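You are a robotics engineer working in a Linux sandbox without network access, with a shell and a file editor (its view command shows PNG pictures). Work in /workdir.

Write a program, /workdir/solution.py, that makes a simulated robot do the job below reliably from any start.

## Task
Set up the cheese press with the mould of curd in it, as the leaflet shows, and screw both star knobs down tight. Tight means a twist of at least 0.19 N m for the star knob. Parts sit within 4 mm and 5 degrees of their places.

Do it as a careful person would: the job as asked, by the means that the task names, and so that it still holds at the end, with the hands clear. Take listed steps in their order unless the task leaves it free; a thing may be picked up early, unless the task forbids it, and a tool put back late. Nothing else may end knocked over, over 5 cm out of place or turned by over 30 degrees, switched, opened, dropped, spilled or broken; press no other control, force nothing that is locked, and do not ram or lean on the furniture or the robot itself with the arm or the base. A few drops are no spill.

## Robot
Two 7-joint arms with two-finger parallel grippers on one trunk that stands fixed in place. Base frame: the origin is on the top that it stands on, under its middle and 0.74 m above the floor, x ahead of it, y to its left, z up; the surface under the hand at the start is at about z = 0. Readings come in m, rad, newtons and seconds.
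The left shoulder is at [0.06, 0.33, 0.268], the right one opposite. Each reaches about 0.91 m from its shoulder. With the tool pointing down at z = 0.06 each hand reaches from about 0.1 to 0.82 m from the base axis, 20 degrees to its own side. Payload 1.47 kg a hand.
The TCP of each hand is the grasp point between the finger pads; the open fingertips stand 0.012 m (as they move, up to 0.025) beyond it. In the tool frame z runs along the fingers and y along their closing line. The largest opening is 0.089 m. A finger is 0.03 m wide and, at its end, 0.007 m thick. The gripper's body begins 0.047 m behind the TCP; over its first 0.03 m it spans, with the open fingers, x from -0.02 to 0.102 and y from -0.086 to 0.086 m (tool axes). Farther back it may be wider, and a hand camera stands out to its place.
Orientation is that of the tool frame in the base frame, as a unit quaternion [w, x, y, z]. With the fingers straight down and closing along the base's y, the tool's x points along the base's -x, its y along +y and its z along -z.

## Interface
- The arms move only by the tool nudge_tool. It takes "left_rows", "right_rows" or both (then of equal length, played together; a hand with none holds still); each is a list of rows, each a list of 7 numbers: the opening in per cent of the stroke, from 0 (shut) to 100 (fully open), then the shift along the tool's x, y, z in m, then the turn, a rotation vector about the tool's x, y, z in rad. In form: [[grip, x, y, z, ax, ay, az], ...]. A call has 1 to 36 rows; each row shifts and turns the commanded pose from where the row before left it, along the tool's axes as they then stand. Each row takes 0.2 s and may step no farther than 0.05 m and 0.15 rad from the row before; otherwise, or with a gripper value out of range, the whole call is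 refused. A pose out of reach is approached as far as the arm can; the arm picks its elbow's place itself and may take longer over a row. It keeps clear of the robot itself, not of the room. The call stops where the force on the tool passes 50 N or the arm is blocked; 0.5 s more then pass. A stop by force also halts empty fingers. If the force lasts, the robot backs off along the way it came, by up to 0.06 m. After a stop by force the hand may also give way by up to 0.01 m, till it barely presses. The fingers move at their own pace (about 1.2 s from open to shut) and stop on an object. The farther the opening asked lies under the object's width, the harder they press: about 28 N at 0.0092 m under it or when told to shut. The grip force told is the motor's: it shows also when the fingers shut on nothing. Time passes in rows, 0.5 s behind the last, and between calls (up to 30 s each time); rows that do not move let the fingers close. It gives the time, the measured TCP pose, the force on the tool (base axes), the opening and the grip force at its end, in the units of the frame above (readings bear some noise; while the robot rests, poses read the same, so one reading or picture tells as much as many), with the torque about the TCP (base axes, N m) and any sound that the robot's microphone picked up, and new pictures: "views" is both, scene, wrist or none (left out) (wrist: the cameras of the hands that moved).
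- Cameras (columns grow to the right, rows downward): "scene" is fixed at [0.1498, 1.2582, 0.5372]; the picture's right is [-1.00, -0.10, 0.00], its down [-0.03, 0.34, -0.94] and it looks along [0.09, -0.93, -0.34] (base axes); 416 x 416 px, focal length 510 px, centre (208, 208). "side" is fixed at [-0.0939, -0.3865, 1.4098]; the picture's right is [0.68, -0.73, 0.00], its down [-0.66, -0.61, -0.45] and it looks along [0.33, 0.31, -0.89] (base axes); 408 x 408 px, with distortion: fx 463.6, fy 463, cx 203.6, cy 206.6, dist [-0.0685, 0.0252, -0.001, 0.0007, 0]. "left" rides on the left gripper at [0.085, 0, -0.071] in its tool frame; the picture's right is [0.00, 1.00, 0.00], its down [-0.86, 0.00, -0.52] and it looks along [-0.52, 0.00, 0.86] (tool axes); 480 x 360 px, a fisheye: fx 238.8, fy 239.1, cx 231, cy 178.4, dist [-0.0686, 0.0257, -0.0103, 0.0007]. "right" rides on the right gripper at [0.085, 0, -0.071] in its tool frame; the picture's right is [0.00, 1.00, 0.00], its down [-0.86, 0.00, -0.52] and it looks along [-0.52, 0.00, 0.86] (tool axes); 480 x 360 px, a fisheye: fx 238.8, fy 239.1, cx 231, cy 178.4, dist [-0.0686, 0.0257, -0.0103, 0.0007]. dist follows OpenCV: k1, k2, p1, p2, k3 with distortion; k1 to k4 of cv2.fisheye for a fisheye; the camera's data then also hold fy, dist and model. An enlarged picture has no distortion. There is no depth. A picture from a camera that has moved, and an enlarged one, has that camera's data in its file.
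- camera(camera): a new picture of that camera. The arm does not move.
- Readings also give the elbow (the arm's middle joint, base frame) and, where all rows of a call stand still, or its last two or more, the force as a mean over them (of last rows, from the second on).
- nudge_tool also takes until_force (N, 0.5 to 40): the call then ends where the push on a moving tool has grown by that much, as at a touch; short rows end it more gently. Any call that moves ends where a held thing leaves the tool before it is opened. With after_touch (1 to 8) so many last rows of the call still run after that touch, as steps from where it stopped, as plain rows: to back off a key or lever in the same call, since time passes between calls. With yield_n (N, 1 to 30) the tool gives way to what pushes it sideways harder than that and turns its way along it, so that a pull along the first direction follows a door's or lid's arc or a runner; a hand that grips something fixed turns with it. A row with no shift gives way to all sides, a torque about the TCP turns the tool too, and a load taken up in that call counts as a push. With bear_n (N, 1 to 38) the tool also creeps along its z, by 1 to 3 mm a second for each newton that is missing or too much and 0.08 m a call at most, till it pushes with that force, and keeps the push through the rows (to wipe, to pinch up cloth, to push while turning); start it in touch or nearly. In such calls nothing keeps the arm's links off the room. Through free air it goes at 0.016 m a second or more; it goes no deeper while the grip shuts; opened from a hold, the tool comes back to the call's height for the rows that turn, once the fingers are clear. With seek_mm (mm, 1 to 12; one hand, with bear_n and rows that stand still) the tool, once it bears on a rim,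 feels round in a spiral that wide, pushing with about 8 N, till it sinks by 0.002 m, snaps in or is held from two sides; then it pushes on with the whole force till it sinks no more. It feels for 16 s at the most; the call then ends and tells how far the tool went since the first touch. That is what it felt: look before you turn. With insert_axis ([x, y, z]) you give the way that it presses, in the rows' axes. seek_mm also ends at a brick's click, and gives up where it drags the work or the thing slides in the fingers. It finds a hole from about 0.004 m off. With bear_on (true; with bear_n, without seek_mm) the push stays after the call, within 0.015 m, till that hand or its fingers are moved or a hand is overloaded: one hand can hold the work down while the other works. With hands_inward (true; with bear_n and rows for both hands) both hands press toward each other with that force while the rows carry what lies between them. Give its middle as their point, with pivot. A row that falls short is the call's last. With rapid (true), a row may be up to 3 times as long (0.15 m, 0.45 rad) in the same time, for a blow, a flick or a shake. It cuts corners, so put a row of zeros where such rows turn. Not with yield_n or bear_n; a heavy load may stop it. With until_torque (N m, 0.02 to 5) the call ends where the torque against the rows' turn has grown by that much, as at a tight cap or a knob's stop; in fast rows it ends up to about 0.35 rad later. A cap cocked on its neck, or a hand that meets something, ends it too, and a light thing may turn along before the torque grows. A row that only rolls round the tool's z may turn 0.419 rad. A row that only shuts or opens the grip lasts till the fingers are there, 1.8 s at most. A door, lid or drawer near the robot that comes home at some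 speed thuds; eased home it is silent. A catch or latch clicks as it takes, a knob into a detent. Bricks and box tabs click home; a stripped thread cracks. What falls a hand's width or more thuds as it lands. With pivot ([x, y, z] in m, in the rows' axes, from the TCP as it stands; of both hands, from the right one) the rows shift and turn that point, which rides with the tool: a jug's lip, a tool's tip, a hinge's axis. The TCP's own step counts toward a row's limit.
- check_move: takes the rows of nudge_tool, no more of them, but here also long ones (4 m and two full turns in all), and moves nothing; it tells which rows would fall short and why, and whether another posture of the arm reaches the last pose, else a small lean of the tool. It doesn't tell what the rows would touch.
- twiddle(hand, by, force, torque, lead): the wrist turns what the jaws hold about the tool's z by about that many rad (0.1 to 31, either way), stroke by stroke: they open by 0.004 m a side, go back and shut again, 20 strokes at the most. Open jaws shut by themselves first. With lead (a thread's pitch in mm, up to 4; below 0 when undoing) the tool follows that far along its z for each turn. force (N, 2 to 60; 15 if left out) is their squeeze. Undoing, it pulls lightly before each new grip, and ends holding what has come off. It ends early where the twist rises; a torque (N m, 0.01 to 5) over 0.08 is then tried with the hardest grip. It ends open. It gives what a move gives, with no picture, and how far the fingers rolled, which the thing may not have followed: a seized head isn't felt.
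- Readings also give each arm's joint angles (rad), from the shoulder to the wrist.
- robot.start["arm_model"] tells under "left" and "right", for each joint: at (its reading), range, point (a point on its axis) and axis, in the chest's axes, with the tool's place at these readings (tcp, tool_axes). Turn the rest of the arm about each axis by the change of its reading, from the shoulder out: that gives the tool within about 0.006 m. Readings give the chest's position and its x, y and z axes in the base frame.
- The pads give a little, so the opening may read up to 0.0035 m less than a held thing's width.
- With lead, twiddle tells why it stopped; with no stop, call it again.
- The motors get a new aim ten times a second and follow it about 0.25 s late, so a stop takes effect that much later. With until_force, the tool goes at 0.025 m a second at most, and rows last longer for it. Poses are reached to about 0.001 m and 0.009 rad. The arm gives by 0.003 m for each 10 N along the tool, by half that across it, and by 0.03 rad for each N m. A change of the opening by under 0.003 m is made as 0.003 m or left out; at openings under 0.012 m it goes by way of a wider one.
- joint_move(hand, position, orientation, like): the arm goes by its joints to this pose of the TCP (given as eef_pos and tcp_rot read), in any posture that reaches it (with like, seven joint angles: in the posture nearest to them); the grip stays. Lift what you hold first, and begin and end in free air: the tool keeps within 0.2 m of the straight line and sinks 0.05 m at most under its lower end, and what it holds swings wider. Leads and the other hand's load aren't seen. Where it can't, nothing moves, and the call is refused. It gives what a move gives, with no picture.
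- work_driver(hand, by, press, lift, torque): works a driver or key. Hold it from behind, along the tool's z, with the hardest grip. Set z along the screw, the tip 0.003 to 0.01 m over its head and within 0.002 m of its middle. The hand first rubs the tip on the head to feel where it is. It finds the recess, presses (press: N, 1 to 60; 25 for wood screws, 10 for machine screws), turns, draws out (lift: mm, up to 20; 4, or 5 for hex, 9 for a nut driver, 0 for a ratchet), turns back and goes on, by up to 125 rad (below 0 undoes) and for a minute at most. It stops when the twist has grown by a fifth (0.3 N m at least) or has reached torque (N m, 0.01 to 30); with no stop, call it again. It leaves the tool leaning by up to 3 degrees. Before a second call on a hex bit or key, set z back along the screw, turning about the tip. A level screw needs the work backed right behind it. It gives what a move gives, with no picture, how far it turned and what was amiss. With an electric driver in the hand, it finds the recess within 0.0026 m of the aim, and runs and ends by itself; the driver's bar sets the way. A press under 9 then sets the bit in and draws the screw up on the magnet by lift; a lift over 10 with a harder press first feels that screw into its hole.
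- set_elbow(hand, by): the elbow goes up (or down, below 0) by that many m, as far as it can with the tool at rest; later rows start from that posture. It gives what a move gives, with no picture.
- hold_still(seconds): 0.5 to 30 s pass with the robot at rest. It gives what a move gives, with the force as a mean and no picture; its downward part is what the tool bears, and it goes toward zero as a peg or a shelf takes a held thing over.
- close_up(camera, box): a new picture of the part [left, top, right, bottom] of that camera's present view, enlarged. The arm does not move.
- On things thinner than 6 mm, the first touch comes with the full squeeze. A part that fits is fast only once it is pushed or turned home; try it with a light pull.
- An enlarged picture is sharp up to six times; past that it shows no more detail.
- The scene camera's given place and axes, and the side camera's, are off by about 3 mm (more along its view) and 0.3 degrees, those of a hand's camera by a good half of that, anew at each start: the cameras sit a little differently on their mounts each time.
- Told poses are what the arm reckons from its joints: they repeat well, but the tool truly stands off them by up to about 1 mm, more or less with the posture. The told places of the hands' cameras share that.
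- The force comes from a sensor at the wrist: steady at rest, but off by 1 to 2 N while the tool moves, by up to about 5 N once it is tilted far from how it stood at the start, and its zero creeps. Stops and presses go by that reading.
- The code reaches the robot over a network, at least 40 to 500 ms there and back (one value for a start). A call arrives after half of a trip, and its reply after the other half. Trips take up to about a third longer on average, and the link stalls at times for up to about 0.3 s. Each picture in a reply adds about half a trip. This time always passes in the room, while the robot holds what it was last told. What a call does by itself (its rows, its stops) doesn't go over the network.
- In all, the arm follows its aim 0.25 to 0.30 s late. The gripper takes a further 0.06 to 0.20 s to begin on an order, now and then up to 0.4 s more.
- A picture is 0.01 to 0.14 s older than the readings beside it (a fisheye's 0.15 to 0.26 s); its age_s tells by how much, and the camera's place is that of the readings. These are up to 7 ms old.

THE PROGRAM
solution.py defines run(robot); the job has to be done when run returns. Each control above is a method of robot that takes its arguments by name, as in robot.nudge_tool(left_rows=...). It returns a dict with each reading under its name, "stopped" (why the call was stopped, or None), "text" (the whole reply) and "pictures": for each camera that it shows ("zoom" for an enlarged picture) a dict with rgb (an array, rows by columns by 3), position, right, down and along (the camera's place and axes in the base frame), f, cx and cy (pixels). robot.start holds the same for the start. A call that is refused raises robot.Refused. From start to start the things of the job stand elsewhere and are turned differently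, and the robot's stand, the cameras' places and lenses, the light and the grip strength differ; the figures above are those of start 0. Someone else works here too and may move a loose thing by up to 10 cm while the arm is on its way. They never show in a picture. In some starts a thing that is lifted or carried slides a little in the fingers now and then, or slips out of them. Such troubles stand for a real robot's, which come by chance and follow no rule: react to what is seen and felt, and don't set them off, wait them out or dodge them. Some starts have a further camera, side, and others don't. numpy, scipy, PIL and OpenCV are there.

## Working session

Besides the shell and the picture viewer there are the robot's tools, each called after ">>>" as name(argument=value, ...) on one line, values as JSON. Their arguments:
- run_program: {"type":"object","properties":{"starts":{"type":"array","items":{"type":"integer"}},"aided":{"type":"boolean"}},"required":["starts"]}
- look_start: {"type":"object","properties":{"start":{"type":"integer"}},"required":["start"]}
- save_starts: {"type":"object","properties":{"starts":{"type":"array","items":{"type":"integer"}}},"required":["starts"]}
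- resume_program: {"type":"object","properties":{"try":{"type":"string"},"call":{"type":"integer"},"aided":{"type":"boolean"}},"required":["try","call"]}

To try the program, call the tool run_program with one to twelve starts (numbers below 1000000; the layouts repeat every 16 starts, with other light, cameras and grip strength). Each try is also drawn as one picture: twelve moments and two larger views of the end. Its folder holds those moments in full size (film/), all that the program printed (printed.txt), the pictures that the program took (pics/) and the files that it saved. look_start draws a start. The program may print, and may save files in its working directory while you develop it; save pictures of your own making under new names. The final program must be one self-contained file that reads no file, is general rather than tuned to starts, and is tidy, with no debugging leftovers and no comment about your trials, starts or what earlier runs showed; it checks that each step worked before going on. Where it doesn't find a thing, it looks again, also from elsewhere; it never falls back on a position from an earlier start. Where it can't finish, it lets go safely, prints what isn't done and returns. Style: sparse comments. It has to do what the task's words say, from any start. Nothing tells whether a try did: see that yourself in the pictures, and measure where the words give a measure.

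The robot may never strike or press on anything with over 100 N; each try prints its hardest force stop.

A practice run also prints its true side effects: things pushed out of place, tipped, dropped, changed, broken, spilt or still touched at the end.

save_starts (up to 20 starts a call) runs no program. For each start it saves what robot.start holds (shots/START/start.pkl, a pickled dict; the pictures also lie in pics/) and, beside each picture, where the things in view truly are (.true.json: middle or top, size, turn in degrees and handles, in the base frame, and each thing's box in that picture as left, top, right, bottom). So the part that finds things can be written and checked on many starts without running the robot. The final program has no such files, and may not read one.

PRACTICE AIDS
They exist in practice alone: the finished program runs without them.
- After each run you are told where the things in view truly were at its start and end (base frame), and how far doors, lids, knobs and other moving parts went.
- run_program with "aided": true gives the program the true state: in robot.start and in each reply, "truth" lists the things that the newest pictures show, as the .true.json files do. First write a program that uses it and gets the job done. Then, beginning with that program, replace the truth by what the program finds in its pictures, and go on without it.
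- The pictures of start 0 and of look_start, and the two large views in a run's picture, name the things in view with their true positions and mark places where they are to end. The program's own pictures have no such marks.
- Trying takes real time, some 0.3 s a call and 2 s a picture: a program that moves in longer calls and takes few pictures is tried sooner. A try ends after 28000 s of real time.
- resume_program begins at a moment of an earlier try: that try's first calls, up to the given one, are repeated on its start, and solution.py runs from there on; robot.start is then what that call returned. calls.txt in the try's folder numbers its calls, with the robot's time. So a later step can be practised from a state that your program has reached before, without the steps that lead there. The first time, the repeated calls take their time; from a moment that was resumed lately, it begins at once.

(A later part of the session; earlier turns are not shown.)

```bash
cd /workdir && cat dev/b_robot.py
```

```text
# ---------------------------------------------------------------- the room

@dataclass(eq=False)
class Part:
    kind: Kind
    pose: np.ndarray
    placed: bool = False

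    @property
    def upright(self):
        return self.pose[2, 2] > 0.9999

    @property
    def heights(self):
        return carry(self.pose, self.kind.rims[:, :3])[:, 2]

    def distance(self, points):
        """Level distance of points from a bound on the part's footprint."""
        flat = standing(carry(self.pose, self.kind.middle), 0, part_yaw(self.pose))
        return self.kind.distance(flat, points) - self.kind.height / 2 * np.sin(tilt(self.pose))


def distance_to(mask, cell):
    """Signed distance to the cells of a mask."""
    inside, outside = (cv2.distanceTransform(m.astype(np.uint8), cv2.DIST_L2, 5) for m in (mask, ~mask))
    return np.clip((outside - inside) * cell, -1, 1)


def off_the_feet(xy, margin):
    return np.all([np.linalg.norm(xy - foot, axis=-1) > size + margin for foot, size in FEET], 0)


class Room:
    """What stands in a hand's way. A wall is assumed wherever the table ends."""

    LOW, CELL, LEAFLET_TOP = (-0.6, -1.1), 0.005, 0.27

    def __init__(self):
        self.points = grid(self.LOW, (1.2, 1.1), self.CELL)
        self.bare = np.zeros(self.points.shape[:2], bool)
        self.parts = []
        self.to_wall = self.to_leaflet = None

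    def near(self, xy, radius):
        return np.linalg.norm(self.points[..., :2] - xy, axis=2) < radius

    def note(self, view):
        table = view.shows(self.points) & (view.painted(self.points, "table") > 0.5)
        self.bare |= cv2.morphologyEx(table.astype(np.uint8), cv2.MORPH_OPEN, np.ones((3, 3))) > 0
        for part in self.parts:
            self.bare |= part.distance(self.points) < 0.03
        _, labels, sizes, _ = cv2.connectedComponentsWithStats(self.bare.astype(np.uint8))
        top = np.argwhere(labels == 1 + sizes[1:, cv2.CC_STAT_AREA].argmax())[:, ::-1]
        hull = cv2.fillConvexPoly(np.zeros(self.bare.shape, np.uint8), cv2.convexHull(top.astype(np.int32)), 1) > 0
        home = self.near(SHOULDERS["left"], 0.3) | self.near(SHOULDERS["right"], 0.3) | self.near((0, 0), 0.3)
        covered = cv2.morphologyEx((hull & ~self.bare & ~home).astype(np.uint8), cv2.MORPH_OPEN, np.ones((15, 15)))
        self.to_wall, self.to_leaflet = distance_to(~hull & ~home, self.CELL), distance_to(covered > 0, self.CELL)

    def read(self, field, points):
        return remap(field, (points[..., :2] - self.LOW) / self.CELL)[..., 0]

    def walls(self, points):
        """Level distances of points from the wall and the leaflet, each with its height."""
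        return [(self.read(self.to_wall, points), 9), (self.read(self.to_leaflet, points), self.LEAFLET_TOP)]

    def crowding(self, balls, ignore=()):
        """A cost for how near balls (x, y, z, radius) come to things; 50 or more if they meet one."""
        balls = balls.reshape(-1, 4)
        gaps = [corner_distance(level, balls[:, 2] - top) for level, top in self.walls(balls)]
        gaps += [part.kind.depth(carry(np.linalg.inv(part.pose), balls[:, :3])) for part in self.parts if part not in ignore]
        gaps = (np.array(gaps) - balls[:, 3]).min(1)
        meets = (np.delete(gaps, 1) < 0).sum() + (balls[:, 2] < balls[:, 3] - 0.001).any()
        return 5 * (np.clip(1 - gaps / 0.025, 0, 3) ** 2).sum() + 50 * meets

    def headroom(self, balls, margin):
        """How far the balls of each pose have to be raised to pass over everything; the first pose is clear of walls."""
        reach, heights = balls[..., 3] + margin, np.zeros(balls.shape[:-1])
        (wall, ceiling), leaflet = self.walls(balls)
        walls = [(wall + np.clip((reach - wall)[0].max() + 0.002, 0, 0.04), ceiling), leaflet]
        for level, top in walls + [(part.distance(balls), part.heights.max()) for part in self.parts]:
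            bulge = np.sqrt(np.maximum(reach ** 2 - np.maximum(level, 0) ** 2, 0))
            heights = np.maximum(heights, (level < reach) * (top + bulge))
        return (np.maximum(heights, reach) - balls[..., 2]).max(-1)

    def vacant(self, xy, radius):
        """Whether a disc of the table is clear of the robot's feet and of all known parts."""
        return off_the_feet(xy, radius) and all(part.distance(xy) > radius for part in self.parts)

    def tops(self, below):
        """Height map of the parts that stand lower than below."""
        tops = np.zeros(self.bare.shape)
        for part in self.parts:
            if part.kind is not POST and part.upright and part.pose[2, 3] < below:
                level, hollow = part.distance(self.points) + part.kind.radius, part.kind.hollow or (-9, 0)
                for radius, _, top in part.kind.stack:
                    top = part.pose[2, 3] + np.where(level < hollow[0], hollow[1], top)
                    tops = np.maximum(tops, (level < radius - 0.001) * top)
        return tops.astype(np.float32)

    def dropped(self, kind, frames, below):
        """The poses let down till the part lies on the table or on something."""
        points, frames = carry(frames, kind.rims[::3, :3]), frames.copy()
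        frames[:, 2, 3] += (self.read(self.tops(below), points) - points[..., 2]).max(1)
        return frames


# ---------------------------------------------------------------- the hands

def fingertip(opening):
    """How far the fingertips stand beyond the TCP."""
    return np.sqrt(0.055 ** 2 - (opening / 2 - 0.009) ** 2) - 0.03


def gripper_balls(opening):
    tip, y = fingertip(opening), opening / 2
    half = [(x, y + 0.004, tip - 0.005, 0.005) for x in (-0.01, 0, 0.01)]
    half += [(x, y + 0.007, tip - 0.022, 0.009) for x in (-0.007, 0.007)]
    half += [(0, y + 0.014, tip - 0.045, 0.016), (0, y + 0.027, -0.06, 0.018),
             (0, 0.02, -0.082, 0.035), (-0.03, 0.018, -0.105, 0.026)]
    middle = [(0.09, 0, -0.08, 0.02), (0.055, 0, -0.11, 0.018)] + [(0, 0, z, 0.045) for z in (-0.14, -0.19, -WRIST)]
    return np.vstack([half, np.array(half) * (1, -1, 1, 1), middle])


def part_balls(kind):
    radius = kind.radius or kind.half[1]
    size = min(radius, 0.012)
    return np.array([(x + (radius - size) * np.cos(a), (radius - size) * np.sin(a), size, size)
                     for x in np.unique(np.linspace(-1, 1, 9) * (kind.half[0] - kind.half[1]))
                     for a in np.linspace(0, 2 * np.pi, 16 if radius > 0.03 else 6, endpoint=False)])


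class Hand:
    """One arm. aim is the commanded pose, which the rows of a call start from."""

    def __init__(self, robot, name, room):
        self.robot, self.name, self.room = robot, name, room
        self.shoulder = SHOULDERS[name]
        self.readings = dict(robot.start)
        self.aim, self.opening = self.tcp, STROKE
        self.mount, self.base = np.eye(4), None   # once calibrated, with the press base as this arm finds it
        self.lens = robot.start["pictures"][name]
        self.camera = np.linalg.inv(self.tcp) @ camera_pose(self.lens)
        self.overview = self.view(self.lens)
        self.load = self.held = None   # the kind of part in the fingers, and its pose in the tool frame
        self.mishaps = []              # tool poses at which a step went wrong

    def call(self, control, **arguments):
        self.readings.update(getattr(self.robot, control)(**arguments))
        return self.readings

    def read(self, key):
        return self.readings[f"{self.name}_{key}"]

    @property
    def tcp(self):
        return pose(self.read("eef_pos"), Rotation.from_quat(np.roll(self.read("tcp_rot"), -1)).as_matrix())

    @property
    def foot(self):
        """Height of the held part's foot."""
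        return (self.tcp @ self.held)[2, 3]

    def hang(self, frame):
        """How far the held part reaches under the TCP at this pose."""
        return frame[2, 3] - carry(frame @ self.held, self.load.rims[:, :3])[:, 2].min()

    def bringing(self, place):
        """The tool pose that puts the held part at place."""
        return place @ np.linalg.inv(self.held)

    def radius(self, frame):
        return np.linalg.norm(frame[:2, 3] - self.shoulder)

    def azimuth(self, frame):
        return bearing(frame[:2, 3] - self.shoulder)

    def roll(self, frame):
        """Angle of the camera from the direction away from the shoulder."""
        return wrap(tool_yaw(frame) - self.azimuth(frame))

    def station(self, radius, azimuth, z, roll=0.0):
        return hanging((*self.shoulder + radius * heading(azimuth), z), azimuth + roll)

    def spare(self, frame):
        """How far a pose lies within the arm's reach; below 0 if out of it."""
        wrist = frame @ pose((0, 0, -WRIST))
        x, y, z = carry(np.linalg.inv(wrist), (*self.shoulder, 0.268))
        stretch = np.hypot(np.hypot(x, y) - 0.076, z)
        other = min(np.linalg.norm(f[:2, 3] - self.shoulder * (1, -1)) for f in (frame, wrist))
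        fold = min(self.radius(wrist) - 0.185, stretch - 0.135)
        return min(0.635 - stretch, 1.5 * fold, other - 0.22, ROLL_LIMIT - abs(self.roll(frame)))

    def strain(self, frame, *others):
        """A cost for poses at the edge of the arm's reach, and for working where something went wrong before."""
        spare = min(map(self.spare, (frame, *others)))
        likeness = [np.exp(-(apart(frame, p) / 0.04) ** 2 - 5 * ((frame - p)[:3, :3] ** 2).sum()) for p in self.mishaps]
        return 100 * (spare < 0) + 60 * max(0, 0.06 - spare) + 4 * sum(likeness)

    def balls(self, poses, opening=None):
        """Gripper, load and forearm at these poses, as balls; with an opening, those of the empty hand."""
        shape = gripper_balls(opening or self.opening)
        if self.load and not opening:
            load = part_balls(self.load)
            shape = np.r_[shape, np.c_[carry(self.held, load[:, :3]), load[:, 3]]]
        balls = []
        for frame in poses:
            wrist, back = carry(frame, (0, 0, -WRIST)), np.r_[-heading(self.azimuth(frame)), 0]
            forearm = [(*wrist + 0.076 * back, 0.05), (*wrist + 0.15 * back + 0.03 * UP, 0.045)]
            balls.append(np.r_[np.c_[carry(frame, shape[:, :3]), shape[:, 3]], forearm])
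        return np.array(balls)

    # -- moving

    def rows(self, poses):
        steps = [np.linalg.inv(a) @ b for a, b in zip([self.aim, *poses], poses)]
        return {f"{self.name}_rows": [[100 * self.opening / STROKE, *s[:3, 3].tolist(), *rotvec(s[:3, :3]).tolist()]
                                      for s in steps]}

    def reaches(self, poses):
        picks = np.unique(np.r_[np.linspace(0, len(poses) - 1, 30).round(), np.arange(len(poses))[-4:]]).astype(int)
        try:
            return "every row" in self.robot.check_move(**self.rows([poses[i] for i in picks]))["text"]
        except self.robot.Refused:
            return False

    def play(self, poses, **options):
        """Run through poses; returns why the hand stopped short, or None."""
        for first in range(0, len(poses), 36):
            part = poses[first:first + 36]
            stopped = self.call("nudge_tool", views="none", **self.rows(part), **options)["stopped"]
            tcp = self.tcp
            if stopped:
                path = [p for a, b in zip([self.aim, *part], part) for p in line(a, b, 0.0005, 0.01)]
                self.aim = min(path, key=lambda p: np.linalg.norm((p - tcp)[:3] * (0.1, 0.1, 0.1, 1)))
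            else:
                self.aim = part[-1]
            if np.linalg.norm((tcp - self.aim)[:3] * (0.1, 0.1, 0.1, 1)) > 0.006:
                self.aim = tcp
                stopped = stopped or SHORT
            if stopped:
                return stopped
        return None

    def follow(self, poses, **options):
        low = any(carry(p, (0, 0, -WRIST))[2] < 0.2 for p in poses)
        count = 8 if low else 999
        for part in (poses[first:first + count] for first in range(0, len(poses), count)):
            if low:
                self.lift_elbow()
            stopped = self.play(part, **options)
            if stopped == SHORT and np.linalg.norm((part[-1] - self.aim)[:3] * (0.1, 0.1, 0.1, 1)) < 0.025:
                stopped = self.play(line(self.aim, part[-1], 0.005, 0.05), **options)
            if stopped:
                raise Trouble(f"the {self.name} hand stopped: {stopped}")
            self.aim = pose(0.3 * (self.tcp - self.aim)[:3, 3]) @ self.aim

    def go(self, goal, step=0.02):
        self.follow(line(self.aim, goal, step, 0.1) + [goal])

    def arc(self, start, end):
        """Poses that swing round the shoulder, so that the wrist stays within its range."""
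        ends = np.array([(self.radius(f), self.azimuth(f), f[2, 3], self.roll(f)) for f in (start, end)])
        leans = np.array([rotvec(self.station(*e)[:3, :3].T @ f[:3, :3]) for e, f in zip(ends, (start, end))])
        r, a, z, roll = ends[1] - ends[0]
        count = 1 + int(max(np.hypot(r, a * ends[:, 0].max()) / (0.024 if self.load else 0.034),
                            (abs(a + roll) + np.linalg.norm(leans[1] - leans[0])) / 0.14))
        return [self.station(*(1 - t, t) @ ends) @ pose(axes=turn((1 - t, t) @ leans))
                for t in np.arange(1, count + 1) / count]

    def overpass(self, path, floor, margin):
        """The level path raised to floor and over all that is under it; None if a wall is in the way."""
        own = np.array([p[2, 3] for p in path])
        if self.load:
            floor = floor + np.array([self.hang(p) for p in path])
        need = np.maximum(own + self.room.headroom(self.balls(path), margin), np.maximum(floor, min(own[0], own[-1])))
        need[[0, -1]] = np.maximum(need, own)[[0, -1]]
        rows = np.arange(len(path))
        z = (need - (0.06 if self.load else 0.02) * np.abs(rows - rows[:, None])).max(1)
        z = np.minimum(np.maximum.accumulate(z), np.maximum.accumulate(z[::-1])[::-1])
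        over = [at_height(p, height) for p, height in zip(path, z)]
        if z.max() > 0.45 or min(map(self.spare, over[1:])) < min(0, self.spare(path[0]), self.spare(path[-1])) - 0.01:
            return None
        stops = [path[0], *over, path[-1]]
        return [p for a, b in zip(stops, stops[1:]) for p in line(a, b, 0.025 if self.load else 0.04, 0.145)]

    def route(self, goal):
        """A clear way to goal that keeps a load as low as it can; None if there is none."""
        start = self.aim
        roll = np.copysign(np.pi / 2, self.roll(start) + self.roll(goal))
        paths = [(self.arc(start, goal), 0)]
        for between in ([self.station(TUCKED, self.azimuth(f), 0.3, roll) for f in (start, goal)],
                        [self.station(0.34, self.azimuth(f), 0.3, self.roll(f)) for f in (start, goal)]):
            stops = [start, *between, goal]
            paths.append(([p for a, b in zip(stops, stops[1:]) for p in self.arc(a, b)], 0.3))
        if self.load and apart(start, goal) > 0.1:
            for via in [pose((*0.14 * heading(tool_yaw(goal) + a), 0)) @ goal for a in np.arange(8) * np.pi / 4]:
                paths.append((self.arc(start, via) + line(via, goal, 0.02, 0.1), 0))
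        if self.load:
            paths = [(path, floor) for path, floor in paths if all(
                self.load.distance(p @ self.held, foot) > size for p in path for foot, size in FEET)]
        for margin in (0.016, 0.004):
            for least in (0.045, 0.12, 0.24) if self.load else (0.16, 0.28):
                ways = [self.overpass([start, *path], max(floor, least), margin) for path, floor in paths]
                for way in sorted(filter(None, ways), key=lambda way: sum(p[2, 3] for p in way))[:2]:
                    if self.reaches(way):
                        return way
        return None

    def travel(self, *goals, guarded=0.0):
        """Go to the first goal that can be reached; within guarded of it the hand goes slowly and stops at a touch."""
        self.lift_elbow()
        poses = next(filter(None, map(self.route, goals)), None)
        if poses is None:
            raise Trouble(f"the {self.name} hand finds no clear way")
        last = next((i for i, p in enumerate(poses) if apart(p, poses[-1]) < guarded), len(poses))
        self.follow(poses[:last])
        self.follow(poses[last:], until_force=8)

    def lift_elbow(self):
        aside = (self.read("elbow")[:2] - self.shoulder) @ heading(self.azimuth(self.aim) + np.pi / 2)
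        if abs(aside) > 0.13:
            self.call("set_elbow", hand=self.name, by=0.2)

    def unwind(self, goal):
        """Go by the joints to a pose in free air, in the plain elbow-up posture; returns whether it got there."""
        side = SIDE[self.name]
        like = [-side * self.azimuth(goal), -0.5, 0, 1.9, 0, 1.4, side * self.roll(goal)]
        try:
            self.call("joint_move", hand=self.name, position=goal[:3, 3].tolist(), like=[float(q) for q in like],
                      orientation=np.roll(Rotation.from_matrix(goal[:3, :3]).as_quat(), 1).tolist())
        except self.robot.Refused:
            return False
        self.aim = self.tcp
        return not self.readings["stopped"]

    def rise(self):
        self.play(line(self.aim, at_height(self.aim, max(0.38, self.aim[2, 3])), 0.04, 0.1))

    def straighten(self):
        """Bring the empty arm into its plain posture. The hand may swing wide, so this is done far from the walls."""
        def cost(goal):
            return apart(goal, self.aim) - 5 * min(0.3, self.room.read(self.room.to_wall, goal[None, :3, 3])[0])

        goals = [self.station(radius, azimuth, 0.42) for radius in (0.32, 0.4) for azimuth in np.linspace(-1.2, 1.2, 9)]
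        self.opening = 0.03
        for goal in sorted((goal for goal in goals if self.spare(goal) > 0.04), key=cost)[:4]:
            poses = self.route(goal)
            if poses is None or self.play(poses):
                self.rise()
            if self.unwind(goal):
                return
        raise Trouble(f"the {self.name} arm cannot be straightened")

    @property
    def contorted(self):
        angles = self.read("joint angles")
        return max(abs(angles[2]), abs(angles[4])) > 1.2

    def park(self):
        """Put the empty hand aside."""
        self.opening = 0.03
        goal = self.station(TUCKED, SIDE[self.name] * 1.3, 0.34, np.copysign(np.pi / 2, self.roll(self.aim)))
        for attempt in range(3):
            if apart(self.aim, goal) < 0.04:
                return
            if attempt or self.contorted:
                self.straighten()
            self.play(self.route(goal) or [])
        raise Trouble(f"the {self.name} hand cannot be put aside")

    def settle(self, goal):
        """Come to goal from a small turn away: the arm leaves very small steps out."""
        for sign in (1, -1, 1, -1, 1):
            away = goal @ pose((0, 0, -0.004), turn(sign * np.array((0.012, 0.012, 0.025))))
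            self.follow(line(self.aim, away, 0.02, 0.1) + [goal, goal])
            shift, twist = (self.tcp - goal)[:3, 3], rotvec(self.tcp[:3, :3] @ goal[:3, :3].T)
            self.aim = pose(self.aim[:3, 3] + 0.3 * shift, turn(0.4 * twist) @ self.aim[:3, :3])
            if np.linalg.norm(shift[:2]) < 0.0006 and np.linalg.norm(twist) < 0.005:
                return

    def twist(self, by, step, **options):
        """Turn clockwise, as seen from above, about the load's axis or the tool's; returns why it stopped, or None."""
        count = int(abs(by) / step) + 1
        axis = self.held @ hanging((0, 0, 0), 0) if self.load else np.eye(4)
        turns = [axis @ pose(axes=turn(UP * by * n / count)) @ np.linalg.inv(axis) for n in range(1, count + 1)]
        stopped = self.play([self.aim @ t for t in turns], **options)
        if "bear_n" in options:
            self.aim = at_height(self.aim, self.tcp[2, 3] - 0.0003 * options["bear_n"])
        return stopped

    def feel(self, goal, step, force=4.0):
        """Move toward goal until something is touched; returns whether it was."""
        for _ in range(3):
            stopped = self.play(line(self.aim, goal, step, 0.05), until_force=force)
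            if stopped != SHORT:
                break
        if self.load:
            self.check_load()
        return bool(stopped)

    # -- gripping

    def fingers(self, opening):
        self.opening = float(np.clip(opening, 0, STROKE))
        self.play([self.aim] * 3)

    def holds(self, kind=None):
        width, wanted = self.read("grip_width"), (kind or self.load).width
        return max(0.0008, wanted - 0.005) < width < 1.1 * wanted + 0.005 and self.read("grasp_force") > 5

    def check_load(self):
        if not self.holds():
            raise Trouble(f"the {self.load.name} is not properly in the fingers")

    def let_go(self):
        self.fingers(self.load.width + 0.008)
        self.load = None

    def put_down(self):
        """Leave the load on whatever is under it."""
        self.play(line(self.aim, raised(self.aim, -0.01 - self.foot), 0.002, 0.1), until_force=3)
        self.let_go()
        self.go(backed(self.aim, 0.06), 0.008)

    # -- looking

    def view(self, picture):
        """The camera is placed by the TCP's reading, so that sights and moves share one frame."""
        told = camera_pose(picture)
        told[:3, 3] += (self.tcp - told @ np.linalg.inv(self.camera))[:3, 3]
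        return View(picture, told, self.mount)

    def picture(self):
        self.overview = self.view(self.call("camera", camera=self.name)["pictures"][self.name])
        return self.overview

    def close_up(self, kind, guess, margin, whole=False):
        wide = View(self.lens, self.tcp @ self.camera, self.mount)
        edges = carry(guess, (kind.rims if whole else kind.edges)[:, :3])
        corners = wide.pixels(edges[:, None] + margin * np.r_[np.eye(3), -np.eye(3)]).reshape(-1, 2)
        size = np.array(wide.rgb.shape[1::-1])
        side = int(np.clip(np.ptp(corners, axis=0).max() + 10, 80, size[1]))
        corner = np.clip((corners.min(0) + corners.max(0) - side) / 2, 0, size - side).astype(int).tolist()
        reply = self.call("close_up", camera=self.name, box=[*corner, corner[0] + side, corner[1] + side])
        view = self.view(reply["pictures"]["zoom"])
        view.table_colour = self.overview.table_colour
        return view

    def sight(self, kind, guess, span, spin=0.1):
        """Measure an upright part near guess; returns its pose, the fit's share and the view."""
        view = self.close_up(kind, guess, span)
        spin = min(spin, kind.period / 2)
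        return (*match(view, kind, guess, (span, span, 0, 0, 0, spin)), view)
```

```bash
cd /workdir && sed -n 1,340p dev/c_task.py
```

```text
# ---------------------------------------------------------------- the job

@dataclass(eq=False)
class Seat:
    """A part's place: its foot at height z, on the part of the seat named by on."""
    kind: Kind
    on: "Seat"
    z: float
    post: int = None       # the post that it goes over, if on just one
    part: Part = None
    done: bool = False

    @property
    def mouth(self):
        """Height at which the part's foot first meets the press."""
        return POST_TOP if self.post is not None or self.kind is BAR else self.on.z + self.on.kind.height

    def place(self, base):
        return base @ pose((0 if self.post is None else (2 * self.post - 1) * POST_X, 0, self.z))


def grip(kind, yaw, lean=0.0, side=1):
    """Tool pose in a part's frame; the lowest corner of a leaning pad stays above its foot."""
    slope = abs(np.sin(lean))
    corner = max(kind.floor, kind.tips - PAD * slope)
    edge = min(PAD, (kind.tips + 0.002 - corner) / (slope + 1e-9))
    crossing = hanging(UP * (corner + edge * slope), yaw) @ pose((kind.offset[0], side * kind.offset[1], 0))
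    return crossing @ pose(axes=turn((0, lean, 0))) @ pose((np.sign(lean) * (PAD - edge), 0, -fingertip(kind.width)))


def grips(part):
    """All ways to take a part, each with a cost for the work that it leaves."""
    kind = part.kind
    yaws = np.arange(0, 2 * np.pi - 0.01, kind.period or (np.pi / 3 if kind is DISH else np.pi / 12))
    leans = np.radians((0, -10, -20, -30, -38) + (() if part.upright else (10, 20, 30, 38)))
    ways = [(10 * (lean != 0) + 8 * abs(lean), grip(kind, yaw, lean, side))
            for yaw in yaws for lean in leans for side in ((1, -1) if kind.offset[1] else (1,))]
    if not part.upright and kind in (PUSHER, SPRING, WASHER, KNOB):
        room = carry(part.pose, UP * kind.waist)[2] - part.heights.min() - 0.0025
        for lean in np.radians(np.arange(-170, 190, 15)):
            for yaw in np.arange(12) * np.pi / 6 if kind is not KNOB else yaws:
                way = hanging(UP * kind.waist, yaw, lean)
                x, y, z = (part.pose @ way)[2, :3]
                depth = min(0.01, (room - PAD * abs(x) - (kind.width / 2 + 0.016) * abs(y)) / max(-z, 0.1))
                if depth > -0.002:
                    ways.append((18 + 8 * abs(wrap(lean - upright_lean(lean))) - 300 * depth,
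                                 backed(way, fingertip(kind.width) - depth)))
    return ways


def straight(way):
    return way[2, 2] < -0.9999


def upright_lean(lean):
    """The lean nearest to the given one at which the gripper stays off the table."""
    return np.clip(wrap(lean - LEANS.mean()) + LEANS.mean(), *LEANS)


def wide(kind):
    """Opening with which a part is approached."""
    return kind.width + (0.012 if kind is DISH else 0.018)


def hover(grasp):
    """The pose on the way to a grasp at which the fingers are still clear of all loose parts."""
    return backed(grasp, np.clip(0.12 - grasp[2, 3], 0.05, 0.1))


def next_spot(place, misses):
    """The likeliest pose near place for a part that has failed to go in at the missed poses."""
    shifts = grid((-0.004, -0.004), (0.0041, 0.0041), 0.0002).reshape(-1, 3)
    gaps = np.linalg.norm(shifts[:, None, :2] - [(miss - place)[:2, 3] for miss in misses], axis=2)
    odds = np.log(1.1 - np.exp(-(gaps / 0.001) ** 2)).sum(1) - (np.linalg.norm(shifts, axis=1) / 0.002) ** 2
    return pose(shifts[odds.argmax()]) @ place


class Job:
    def __init__(self, robot):
        self.robot, self.room = robot, Room()
        self.hands = [Hand(robot, name, self.room) for name in SIDE]
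        self.base, self.posts = None, []
        self.last_seen = np.zeros(3)
        dish = Seat(DISH, Seat(BASE, None, 0.0), 0.03)
        mould = Seat(MOULD, dish, 0.034)
        follower = Seat(FOLLOWER, mould, 0.084)
        pusher = Seat(PUSHER, follower, 0.098)
        bar = Seat(BAR, pusher, 0.15)
        springs = [Seat(SPRING, bar, 0.168, post) for post in (0, 1)]
        washers = [Seat(WASHER, spring, 0.204, spring.post) for spring in springs]
        knobs = [Seat(KNOB, washer, 0.213, washer.post) for washer in washers]
        self.seats = [dish, mould, follower, pusher, bar, *springs, *washers, *knobs]

    def use(self, hand):
        for other in self.hands:
            if other is not hand:
                other.park()
        if hand.contorted:
            hand.straighten()
        return hand

    # -- finding things

    def missing(self):
        return [kind for kind, count in STOCK.items() if sum(p.kind is kind for p in self.room.parts) < count]

    def scan(self, hand, least=0.5):
        """Look for missing parts that stand on the table, from where the hand is."""
        view, guesses = hand.picture(), []
        for score, kind, guess in [c for kind in self.missing() for c in candidates(view, kind)]:
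            if score > least and np.linalg.norm(guess[:2, 3] - view.eye[:2]) < 0.4 and self.room.vacant(guess[:2, 3], 0):
                guess, share = match(view, kind, guess, (0.02, 0.02, 0, 0, 0, min(0.1, kind.period)))
                guesses.append((score * share, kind, guess))
        for merit, kind, guess in sorted(guesses, key=lambda g: -g[0]):
            if merit > 0.6 * least and kind in self.missing() and self.room.vacant(guess[:2, 3], 0.008):
                found, share, close = hand.sight(kind, guess, 0.012, np.pi / 6 if kind is KNOB else 0.05)
                if share > 0.65 and close.shows(carry(found, UP * kind.height)):
                    if kind is DISH:
                        found = standing(found[:2, 3], 0, lug_bearing(close, found))
                    self.room.parts.append(Part(kind, found))
                    if kind is BASE:
                        self.base, self.room.parts[-1].placed = self.room.parts[-1], True
                        self.posts = [Part(POST, found @ pose((x, 0, 0)), True) for x in (-POST_X, POST_X)]
                        self.room.parts += self.posts
        self.room.note(view)

    def tour(self, stations, first):
        """Bring each hand in turn to each of the stations that it can reach, and yield it there."""
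        for hand in sorted(self.hands, key=lambda hand: hand is not first):
            for radius, azimuth in stations:
                self.use(hand).opening = STROKE
                poses = hand.route(hand.station(radius, SIDE[hand.name] * azimuth, 0.34))
                if poses:
                    hand.follow(poses)
                    yield hand

    def look_round(self):
        """Draw the hands in, high up, and note where the table ends."""
        for hand in self.hands:
            self.room.note(hand.overview)
            hand.rise()
        for hand in self.hands:
            hand.unwind(hand.station(TUCKED, hand.azimuth(hand.aim), 0.38))
            self.room.note(hand.picture())

    def survey(self):
        for hand in self.tour(STATIONS, self.hands[1]):
            self.scan(hand)
        for hand in self.tour(MORE_STATIONS, self.hands[0]) if self.missing() else ():
            self.scan(hand, 0.35)
            if not self.missing():
                break
        if self.base is None:
            raise Trouble("the press base is nowhere to be seen")
        for seat in self.seats:
            if seat.kind in self.missing():
                self.hunt(seat)

    def look_at(self, point, hands, unlike=None):
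        """Bring one of the hands to where it sees point, from another side than the eye unlike; returns it."""
        looks = []
        for hand in hands:
            for yaw in np.arange(12) * np.pi / 6:
                for back in (-0.05, 0.02, 0.09):
                    goal = hanging((*point[:2], 0.3), yaw) @ pose((back, 0, 0))
                    eye = (goal @ hand.camera)[:3, 3]
                    if hand.spare(goal) > 0.02 and View(hand.lens, goal @ hand.camera, hand.mount).shows(point):
                        sight = np.linspace(point, eye, 60)[4:]
                        hidden = sum((p.kind.depth(carry(np.linalg.inv(p.pose), sight)) < 0.004).any() for p in self.room.parts)
                        baseline = 0 if unlike is None else min(0.2, np.linalg.norm(eye - unlike))
                        looks.append((self.room.crowding(hand.balls([goal], STROKE)) + 3 * hidden - 30 * baseline
                                      + 4 * apart(goal, hand.aim) + 0.3 * abs(hand.roll(goal)), hand, goal))
        for _, hand, goal in sorted(looks, key=lambda look: look[0])[:5]:
            self.use(hand).opening = STROKE
            poses = hand.route(goal)
            if poses:
                hand.follow(poses)
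                return hand
        return None

    def strew(self, kind, places):
        """Poses in which a part may have come to rest at these places."""
        return np.concatenate([self.room.dropped(kind, tumbled(kind, some), below)
                               for some, below in ((places, 0.14), (places[::5], 9))])

    def leads(self, view, seat):
        """The likeliest poses of the seat's part in a wide picture, away from known parts of its kind."""
        kind = seat.kind
        middles = view.eye + CHANCE.uniform(-0.35, 0.35, (150000, 3))
        middles[:, 2] = self.room.read(self.room.tops(0.14), middles) + min(kind.waist, 0.025)
        odds = (1.001 - view.painted(middles, "table")) * (0.03 + view.painted(middles, kind.paint))
        odds *= view.shows(middles) * (self.room.read(self.room.to_wall, middles) > -0.02) * off_the_feet(middles[:, :2], 0)
        odds *= np.exp(-np.linalg.norm((middles - self.last_seen)[:, :2], axis=1) / 0.2)
        known = [part for part in self.room.parts if part.kind is kind]
        for part in known:
            odds *= part.distance(middles) > 0.004
        rises = np.arange(0, seat.mouth - seat.z + 0.001, 0.002)
        seeds = np.concatenate([self.strew(kind, CHANCE.choice(middles, 16000, p=odds / odds.sum())),
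                                [raised(seat.place(self.base.pose), rise) for rise in rises]])
        known, leads = [part.pose for part in known], []
        for frame in breed([view], kind, seeds, kind.blur, kind.blur / 3)[0]:
            rays = carry(np.array([frame, *known, *leads]), kind.middle[None])[:, 0] - view.eye
            rays /= np.linalg.norm(rays, axis=1, keepdims=True)
            if (np.linalg.norm(rays[1:] - rays[0], axis=1) > 2.5 * min(kind.extent, 0.03)).all():
                leads.append(frame)
        return leads[:3]

    def probe(self, hand, seat):
        """Look for the seat's part in any pose, from where the hand is and then from another side."""
        kind, coarse, leads = seat.kind, seat.kind.blur, []
        self.room.note(hand.picture())
        for frame in self.leads(hand.overview, seat):
            middle, close = carry(frame, kind.middle), hand.close_up(kind, frame, 0.015, True)
            seeds = np.concatenate([self.strew(kind, middle + CHANCE.normal(0, coarse, (4000, 3))), [frame]])
            frames, merits = breed([close], kind, seeds, coarse, coarse / 5, 12)
            leads.append((merits[0], middle, close, frames))
        for merit, _, close, frames in sorted(leads, key=lambda lead: -lead[0])[:2]:
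            middle = carry(frames[0], kind.middle)
            if merit > 0.35 and self.look_at(middle, [hand], close.eye):
                views = [close, hand.close_up(kind, frames[0], 0.025, True)]
                ray = (middle - close.eye) * np.linspace(-0.1, 0.1, 21)[:, None]
                seeds = [pose(shift) @ frame for frame in frames for shift in ray]
                seeds = np.concatenate([self.strew(kind, middle + CHANCE.normal(0, coarse, (4000, 3))), seeds])
                frames, merits = breed(views, kind, seeds, coarse, 0.0005, 12)
                shares = [agreement(view, kind, frames[:1], 0, 1)[1][0] for view in views]
                if min(shares) > 0.35 and merits[0] > max(0.33, 0.6 * merit):
                    return self.come_to_rest(views, kind, frames[0])
        return None

    def come_to_rest(self, views, kind, found):
        """Correct a fitted pose by how the part has to lie, unless it may lean on something."""
        if kind.reversible and found[2, 2] < 0:
            found = found @ about_middle(kind, turn([(np.pi, 0, 0)]), 0)[0]
        rest = min((self.room.dropped(kind, rested(kind, found)[None], below)[0] for below in (0.02, 0.14, 9)),
                   key=lambda rest: abs(carry(rest - found, kind.middle)[2]))
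        frames, merits = breed(views, kind, rest[None], 0.003, 0.0005, level=True)
        free = np.mean([agreement(view, kind, found[None], 0.00025)[0] for view in views])
        alone = self.room.vacant(carry(found, kind.middle)[:2], np.hypot(kind.extent, kind.height / 2) + 0.005)
        found = frames[0] if alone or merits[0] > 0.75 * free else found
        if found[2, 2] > 0.9999:
            return standing(found[:2, 3], found[2, 3], part_yaw(found))
        return found if kind.period else found @ standing((0, 0), 0, bearing(-found[2]))

    def hunt(self, seat):
        """Find a part that has been dropped or moved, however it lies."""
        def hands():
            yield self.look_at(self.last_seen, self.hands)
            yield self.look_at(carry(self.base.pose, UP * 0.1), self.hands)
            yield from self.tour(STATIONS + MORE_STATIONS, self.hands[int(self.last_seen[1] < 0)])

        kind = seat.kind
        found = next((f for f in (self.probe(hand, seat) for hand in hands() if hand) if f is not None), None)
        if found is None:
            raise Trouble(f"the {kind.name} is nowhere to be seen")
        part, place = Part(kind, found), seat.place(self.base.pose)
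        pushed = [p for p in self.room.parts if p.kind is kind and not p.placed and apart(p.pose, found) < 1.5 * kind.radius]
        self.room.parts = [p for p in self.room.parts if p not in pushed] + [part]
        self.room.note(self.hands[0].overview)
        if kind is not KNOB and part.upright and apart(found, place) < 0.004 and abs(found[2, 3] - seat.z) < 0.004:
            part.pose, part.placed, seat.part, seat.done = at_height(found, seat.z), True, part, True

    def calibrate(self, hand):
        """Find how the camera sits on the hand and where the press stands, from several views of a post's end."""
        post = min(self.posts, key=lambda p: hand.radius(p.pose))
        self.use(hand).opening = 0.03
        rays, eyes, guess = [], [], post.pose
        for roll, back, height in CALIBRATION_VIEWS:
            goal = hanging(carry(post.pose, UP * (POST_TOP + height)), hand.azimuth(post.pose) + roll) @ pose((-back, 0, 0))
            poses = hand.route(goal) if hand.spare(goal) > 0 else None
            if poses:
                hand.follow(poses + [goal])
                found, share, view = hand.sight(POST, guess, 0.01)
                if share > 0.45:
                    guess = found
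                    rays.append(view.local(carry(found, UP * POST_TOP)))
                    eyes.append(view.told)
        if len(rays) < 4:
            raise Trouble("the post is not seen from enough sides")

        def misses(x):
            mount, top = pose(x[:3], turn(x[3:6])), (*x[6:], POST_TOP)
            seen = np.array([carry(np.linalg.inv(eye @ mount), top) for eye in eyes])
            off = seen[:, :2] - np.array(rays)[:, :2] * (seen[:, 2] / np.array(rays)[:, 2])[:, None]
            return np.r_[off.ravel() / 0.00015, x[:3] / 0.003, x[3:6] / 0.006]

        x = least_squares(misses, np.r_[np.zeros(6), guess[:2, 3]], loss="soft_l1", x_scale=0.001).x
        hand.mount, shift = pose(x[:3], turn(x[3:6])), pose((*x[6:] - post.pose[:2, 3], 0))
        for part in (self.base, *self.posts):
            part.pose = shift @ part.pose
        hand.base = self.base.pose

    # -- taking

    def grasps(self, hand, part):
        """Ways for a hand to take a part, as (cost, grip), the best first."""
        ways = []
        for work, way in grips(part):
            grasp = part.pose @ way
            strain = hand.strain(grasp, hover(grasp)) if grasp[2, 2] < -0.3 else np.inf
            if strain < 100:
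                balls = hand.balls([backed(grasp, d) for d in (0, 0.02, 0.04, 0.07, 0.12)], wide(part.kind) + 0.004)
                crowding = self.room.crowding(balls, [part])
                if crowding < 50:
                    ways.append((work + crowding + strain + 0.1 * abs(hand.roll(grasp)), way))
        return sorted(ways, key=lambda way: way[0])

    def reach_for(self, hand, part, ways):
        """Bring a hand over a part in the first of these ways that it can; returns that way, or None."""
        self.use(hand).opening = wide(part.kind)
        hand.lift_elbow()
        for _, way in ways[:8]:
            grasp = part.pose @ way
            poses = hand.route(hover(grasp))
            if poses and hand.reaches(poses + [grasp, backed(grasp, LIFT), raised(backed(grasp, LIFT), 0.04)]):
                hand.follow(poses)
                return way
        return None

    def take(self, hand, part, way):
        kind = part.kind
        self.last_seen = part.pose[:3, 3]
        self.room.parts.remove(part)
        if part.upright:
            found, share, view = hand.sight(kind, part.pose, 0.012, np.pi / 6 if kind is KNOB else 0.06)
            if share < (0.8 if kind is BAR else 0.45):
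                raise Trouble(f"the {kind.name} has moved")
            part.pose = found
            if kind is DISH:
                part.pose = found @ standing((0, 0), 0, wrap(lug_bearing(view, found) - part_yaw(found), np.pi / 3))
        grasp = part.pose @ way
        hand.settle(backed(grasp, 0.008 + (kind.height - kind.tips if part.upright else min(kind.extent, 0.03))))
        if hand.feel(grasp, 0.004):
            raise Trouble(f"the fingers meet something at the {kind.name}")

        hand.fingers(0 if kind.width < 0.012 else kind.width - 0.012)
        hand.load, hand.held = kind, np.linalg.inv(hand.tcp) @ part.pose
        hand.held[1, 3] = np.linalg.inv(way)[1, 3]
        hand.check_load()
```

```bash
cd /workdir && sed -n 341,700p dev/c_task.py
```

```text
        hand.go(backed(hand.aim, LIFT), 0.003)
        hand.check_load()

    def pushes(self, part):
        """Ways to push a part over the table with the fingers' sides, as (cost, hand, first pose, shift)."""
        middle, rims = carry(part.pose, part.kind.middle), carry(part.pose, part.kind.rims[:, :3])
        for angle in part_yaw(part.pose) + np.arange(0, 2 * np.pi - 0.01, np.pi / (2 if part.kind is BAR else 6)):
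            along = np.r_[heading(angle), 0]
            behind = middle - along * (((middle - rims) @ along).max() + PAD + 0.008)
            for hand, yaw, length in product(self.hands, (angle, angle + np.pi), (0.06, 0.11)):
                start = hanging((*behind[:2], rims[:, 2].min() + 0.003 + fingertip(NARROW)), yaw)
                poses = [hover(start), start, *line(start, pose(length * along) @ start, 0.01, 1)]
                swept = np.insert(rims + np.linspace(0.01, length, 6)[:, None, None] * along, 3, -0.002, axis=2)
                cost = self.room.crowding(hand.balls(poses, NARROW)) + self.room.crowding(swept) + hand.strain(*poses)
                if cost < 50 and off_the_feet(swept[..., :2], 0).all():
                    yield cost + 50 * length, hand, start, pose(length * along)

    def shove(self, part):
        """Push a part that the fingers cannot get round to where they can."""
        self.room.parts.remove(part)
        self.last_seen = part.pose[:3, 3]
        for _, hand, start, shift in sorted(self.pushes(part), key=lambda push: push[0]):
            if any(self.grasps(taker, Part(part.kind, shift @ part.pose)) for taker in self.hands):
                self.use(hand).opening = NARROW
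                hand.travel(hover(start))
                if hand.feel(start, 0.004):
                    raise Trouble(f"the fingers meet something beside the {part.kind.name}")
                hand.feel(shift @ start, 0.004, 8.0)
                hand.go(hover(hand.aim), 0.008)
                self.last_seen = (shift @ part.pose)[:3, 3]
                return
        raise Trouble(f"the {part.kind.name} is out of reach")

    def set_down(self, hand, taker):
        """Stand the held part, as upright as can be, on a free spot from which taker can lift it straight."""
        kind, start = hand.load, hand.aim @ hand.held

        def standing_at(xy, yaw):
            goal = hanging((0, 0, 0), yaw, upright_lean(np.arctan2(hand.held[0, 2], -hand.held[2, 2])))
            return pose((*xy - carry(goal @ hand.held, kind.middle)[:2], hand.hang(goal))) @ goal

        spots = []
        for xy in grid((0.15, -0.6), (0.6, 0.6), 0.03)[..., :2].reshape(-1, 2):
            spot = standing(xy)
            if (min(h.radius(spot) for h in self.hands) > 0.26 and taker.radius(spot) < 0.52
                    and self.room.vacant(xy, kind.extent + 0.035)):
                for roll in (hand.roll(hand.aim), 0, -1.2, 1.2):
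                    goal = standing_at(xy, hand.azimuth(spot) + roll)
                    if min(hand.spare(goal), hand.spare(hover(goal))) > 0.04:
                        detour = 3 * apart(spot, start) + 0.3 * abs(roll - hand.roll(hand.aim)) + 4 * abs(roll) * (tilt(goal) > 0.7)
                        crowding = self.room.crowding(hand.balls([goal, hover(goal)]))
                        spots.append((crowding + hand.strain(goal) + detour, xy, tool_yaw(goal)))
        for _, xy, yaw in sorted(spots, key=lambda s: s[0])[:40]:
            goal = standing_at(xy, yaw)
            ways = self.grasps(taker, Part(kind, standing(xy, 0, part_yaw(goal @ hand.held))))
            poses = hand.route(raised(goal, 0.04)) if ways and straight(ways[0][1]) else None
            if poses and hand.reaches(poses + [goal, hover(goal)]):
                break
        else:
            if self.room.vacant(start[:2, 3], kind.extent):
                hand.put_down()
            raise Trouble(f"there is no room to set the {kind.name} down")
        hand.follow(poses)
        if (goal @ hand.held)[2, 2] > 0.8:
            self.inspect(hand)
        goal = standing_at(xy, yaw)
        hand.settle(raised(goal, 0.008))
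        hand.feel(raised(goal, -0.006), 0.001, 3.0)
        left = hand.tcp @ hand.held
        hand.let_go()
        self.last_seen = left[:3, 3]
        hand.go(backed(hand.aim, 0.06), 0.008)
        if left[2, 2] > 0.9:
            self.room.parts.append(Part(kind, standing(xy, 0, part_yaw(left))))

    def fetch(self, seat):
        """Returns a hand that holds the seat's part upright and can bring it there; None if it is there already."""
        place = seat.place(self.base.pose)
        able = [hand for hand in self.hands if hand.radius(place) < 0.6]

        def cost(plan):
            hand, part, ways = plan
            return (ways[0][0] + 12 * (hand not in able) + 20 * (hand.radius(part.pose) > 0.62)
                    + 3 * hand.radius(place) + 3 * hand.radius(part.pose))

        for _ in range(5):
            while seat.kind in self.missing():
                self.hunt(seat)
            if seat.done:
                return None
            plans = [(hand, part, self.grasps(hand, part)) for hand in self.hands
                     for part in self.room.parts if part.kind is seat.kind and not part.placed]
            for hand, part, ways in sorted((plan for plan in plans if plan[2]), key=cost):
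                if hand.base is None:
                    self.calibrate(hand)
                way = self.reach_for(hand, part, ways)
                if way is not None:
                    break
            else:
                self.shove(plans[0][1])
                continue
            self.take(hand, part, way)
            if straight(way) and (part.upright or seat.kind in (DISH, MOULD, FOLLOWER, BAR)) and hand in able:
                return hand
            self.set_down(hand, hand if hand in able else able[0])
        raise Trouble(f"the {seat.kind.name} cannot be taken upright")

    # -- placing

    def inspect(self, hand):
        """Measure how the part lies in the fingers: it may have slid down or swung between the pads."""
        hand.check_load()
        view = hand.close_up(hand.load, raised(hand.tcp @ hand.held, -0.004), 0.01)
        tool = view.told @ np.linalg.inv(hand.camera)
        found, share = match_held(view, hand.load, tool, hand.held)
        if share > 0.35:
            hand.held = np.linalg.inv(tool) @ found
        return share > 0.35

    def approach(self, hand, seat):
        """Choose the held part's turn, bring it near the press, and return its pose in place."""
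        kind, place = seat.kind, seat.place(hand.base)
        posts = self.posts if kind is BAR else [] if seat.post is None else [self.posts[seat.post]]
        turned = -tool_yaw(np.linalg.inv(hand.held))

        def target(yaw):
            return standing(place[:2, 3], seat.z, yaw + turned)

        def vantages(yaw):
            if not posts:
                return [hand.bringing(at_height(target(yaw), seat.mouth + 0.02))]
            aside = pose((-0.06, 0.055 * (kind is BAR), 0))
            return [hanging((*post.pose[:2, 3], POST_TOP + 0.028 + hand.held[2, 3]), yaw) @ aside for post in posts]

        def cost(yaw):
            goal, looks = hand.bringing(target(yaw)), vantages(yaw)
            strain = hand.strain(goal, at_height(goal, looks[0][2, 3]), *looks)
            stack = [p for p in self.room.parts if p.placed and (p.kind is not POST or p in posts)]
            crowding = self.room.crowding(hand.balls([goal, raised(goal, 0.04), raised(goal, 0.08), *looks]), stack)
            start = 2.4 if kind is KNOB else 0
            return crowding + strain + 0.3 * abs(hand.roll(goal) - start) - 10 * self.base.distance(looks[0][:3, 3])

        yaw = min(part_yaw(place) + np.arange(0, 2 * np.pi - 0.01, np.pi if any(kind.offset) else np.pi / 12), key=cost)
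        for vantage, post in zip(vantages(yaw), posts or [None]):
            hand.travel(vantage, guarded=0 if post else 0.1)
            if post:
                found, share, _ = hand.sight(POST, post.pose, 0.006)
                if share < 0.5:
                    raise Trouble("the post is not seen in its place")
                post.pose = found
        if not self.inspect(hand):
            raise Trouble(f"the {kind.name} is not seen in the fingers")
        place = target(yaw)
        if posts:
            across = bearing(posts[-1].pose[:, 3] - posts[0].pose[:, 3])
            swing = wrap(across - part_yaw(place), np.pi) if kind is BAR else 0
            place = standing(np.mean([post.pose[:2, 3] for post in posts], 0), seat.z, part_yaw(place) + swing)
        return place

    def insert(self, hand, seat, place):
        """Lower the held part into its place; where it catches on a rim, lift it and try beside that spot."""
        hand.go(at_height(hand.bringing(place), hand.aim[2, 3]))
        hand.settle(hand.bringing(at_height(place, seat.mouth + 0.003)))
        stages = [(POST_TOP - 0.008, 4), (seat.z - 0.001, 12)] if seat.mouth == POST_TOP else [(seat.z - 0.001, 4)]
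        aim, rim = place, np.inf
        for _ in range(24):
            caught = any(hand.feel(hand.bringing(at_height(aim, z)), 0.001, force) for z, force in stages if z < hand.foot)
            if caught and hand.foot > seat.z + 0.002:
                self.inspect(hand)
            if hand.foot < seat.z + 0.002:
                return aim
            level = hand.foot + (seat.kind is BAR) * POST_X * np.sin(tilt(hand.tcp @ hand.held))
            if level < rim - 0.003:
                rim, centre, misses = level, aim, []
            misses += [aim, hand.tcp @ hand.held]
            aim = next_spot(centre, misses)
            if tilt(hand.bringing(aim)) > 0.25:
                break
            hand.go(raised(hand.aim, 0.005), 0.003)
            hand.go(hand.bringing(at_height(aim, level + 0.002)))
        raise Trouble(f"the {seat.kind.name} does not go into its place")

    def fit(self, hand, seat):
        kind = seat.kind
        place = (self.start_thread if kind is KNOB else self.insert)(hand, seat, self.approach(hand, seat))
        part, self.last_seen = Part(kind, place, True), place[:3, 3]
        hand.let_go()
        if kind is not KNOB:
            hand.go(backed(hand.aim, 0.07), 0.008)
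            found, share, _ = hand.sight(kind, place, 0.006, 0.03)
            if share < 0.5 or apart(found, place) > 0.004:
                raise Trouble(f"the {kind.name} is not seen in its place")
        self.room.parts.append(part)
        seat.part, seat.done = part, kind is not KNOB

    # -- screwing

    def start_thread(self, hand, seat, place):
        """Set the knob on its post, turn it on, and try with a light pull that the thread has taken."""
        hand.go(at_height(hand.bringing(place), hand.aim[2, 3]))
        aim, misses = place, []
        for _ in range(5):
            hand.settle(hand.bringing(at_height(aim, POST_TOP + 0.003)))
            if not hand.feel(hand.bringing(at_height(aim, POST_TOP - 0.004)), 0.001, 3.0):
                raise Trouble("the knob does not meet its post")
            hand.held = np.linalg.inv(hand.tcp) @ at_height(hand.tcp @ hand.held, POST_TOP)
            start = hand.roll(hand.aim)
            hand.twist(min(5.0, start + 2.5), 0.14, bear_n=3, until_torque=0.15)
            threaded = hand.tcp
            if hand.feel(raised(hand.aim, 0.005), 0.0007, 3.0):
                hand.play([threaded] * 2)
                return standing(place[:2, 3], (threaded @ hand.held)[2, 3], part_yaw(threaded @ hand.held))
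            misses += [aim, threaded @ hand.held]
            aim = next_spot(place, misses)
            hand.go(raised(hand.aim, 0.01))
            hand.twist(hand.roll(hand.aim) - start, 0.14)
            self.inspect(hand)
        raise Trouble("the knob's thread does not take")

    def over(self, hand, knob):
        """The grasp of a threaded knob from which a stroke begins."""
        grasps = [knob.pose @ grip(KNOB, yaw) for yaw in np.arange(6) * KNOB.period]
        return min(grasps, key=lambda grasp: abs(hand.roll(grasp) - SWEEP / 2))

    def return_to(self, knob):
        """Bring a hand's open fingers round a threaded knob; returns that hand."""
        hand = self.use(min(self.hands, key=lambda hand: hand.radius(knob.pose) + (hand.base is None)))
        hand.opening = wide(KNOB)
        hand.travel(raised(self.over(hand, knob), 0.06))
        found, share, _ = hand.sight(KNOB, knob.pose, 0.004, np.pi / 6)
        if share < 0.4:
            raise Trouble("the knob is not seen on its post")
        knob.pose = standing(knob.pose[:2, 3], knob.pose[2, 3], part_yaw(found))
        hand.settle(raised(self.over(hand, knob), 0.03))
        if hand.feel(self.over(hand, knob), 0.004):
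            raise Trouble("the fingers meet something at the knob")
        return hand

    def tighten(self, hand, zero):
        """Turn on in small steps, reading the twist at rest; returns whether the knob is tight."""
        for _ in range(16):
            hand.twist(0.035, 0.04)
            if hand.read("torque")[2] - zero > TIGHT:
                return True
        return False

    def screw(self, hand, seat):
        """Turn a threaded knob down, stroke by stroke, till it is tight."""
        knob = seat.part
        for _ in range(14):
            hand.opening = wide(KNOB)
            hand.play([hand.aim])
            hand.twist(hand.roll(hand.aim) - hand.roll(self.over(hand, knob)), 0.41)
            hand.go(raised(self.over(hand, knob), -PITCH / 3))
            zero, start = hand.read("torque")[2], hand.roll(hand.tcp)
            hand.fingers(KNOB.width - 0.012)
            if not hand.holds(KNOB):
                raise Trouble("the knob is not properly in the fingers")
            seat.done = bool(hand.twist(SWEEP, 0.3, until_torque=0.12)) and self.tighten(hand, zero)
            turned = start - hand.roll(hand.tcp)
            knob.pose = knob.pose @ standing((0, 0), -PITCH * turned / (2 * np.pi), -turned)
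            if seat.done:
                hand.fingers(wide(KNOB))
                hand.go(backed(hand.aim, 0.07), 0.008)
                return
        raise Trouble("the knob does not come tight")

    # -- the whole

    def recover(self):
        """Empty the hands and lift them clear."""
        for hand in self.hands:
            hand.play([hand.aim])
            if hand.load and not hand.holds():
                self.last_seen = at_height(hand.aim @ hand.held, 0.02)[:3, 3]
                hand.let_go()
            elif not hand.load and hand.read("grasp_force") > 5:
                hand.fingers(hand.read("grip_width") + 0.012)
            over_press = self.base and self.base.distance(hand.aim[:3, 3]) < 0.03
            rise = (0.24 if over_press else 0.06) - hand.aim[2, 3] + (hand.hang(hand.aim) if hand.load else 0.03)
            if rise > 0:
                hand.play(line(hand.aim, raised(hand.aim, rise), 0.004, 0.1), until_force=15)
            if hand.load:
                hand.check_load()
                self.set_down(hand, hand)

    def persist(self, step, *arguments):
        """Try a step; after each mishap tidy up and try it again."""
        for attempt in range(ATTEMPTS):
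            try:
                if attempt:
                    self.recover()
                return step(*arguments)
            except (Trouble, ValueError, self.robot.Refused) as trouble:
                print("Mishap:", trouble)
                for hand in self.hands:
                    hand.mishaps.append(hand.aim)
        raise Trouble("too many mishaps")

    def complete(self, seat):
        hand = None if seat.part else self.fetch(seat)
        if hand:
            self.fit(hand, seat)
        if not seat.done:
            self.screw(hand or self.return_to(seat.part), seat)

    def withdraw(self):
        for hand in self.hands:
            if hand.load:
                hand.put_down()
            hand.park()

    def run(self):
        try:
            self.persist(self.look_round)
            self.persist(self.survey)
            for seat in self.seats:
                self.persist(self.complete, seat)
            print("The press is set up and both knobs are tight.")
        except Trouble:
            print("Not done:", ", ".join(seat.kind.name for seat in self.seats if not seat.done))
        try:
            self.persist(self.withdraw)
        except Trouble:
            print("The hands could not be drawn in.")


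def run(robot):
    Job(robot).run()
```

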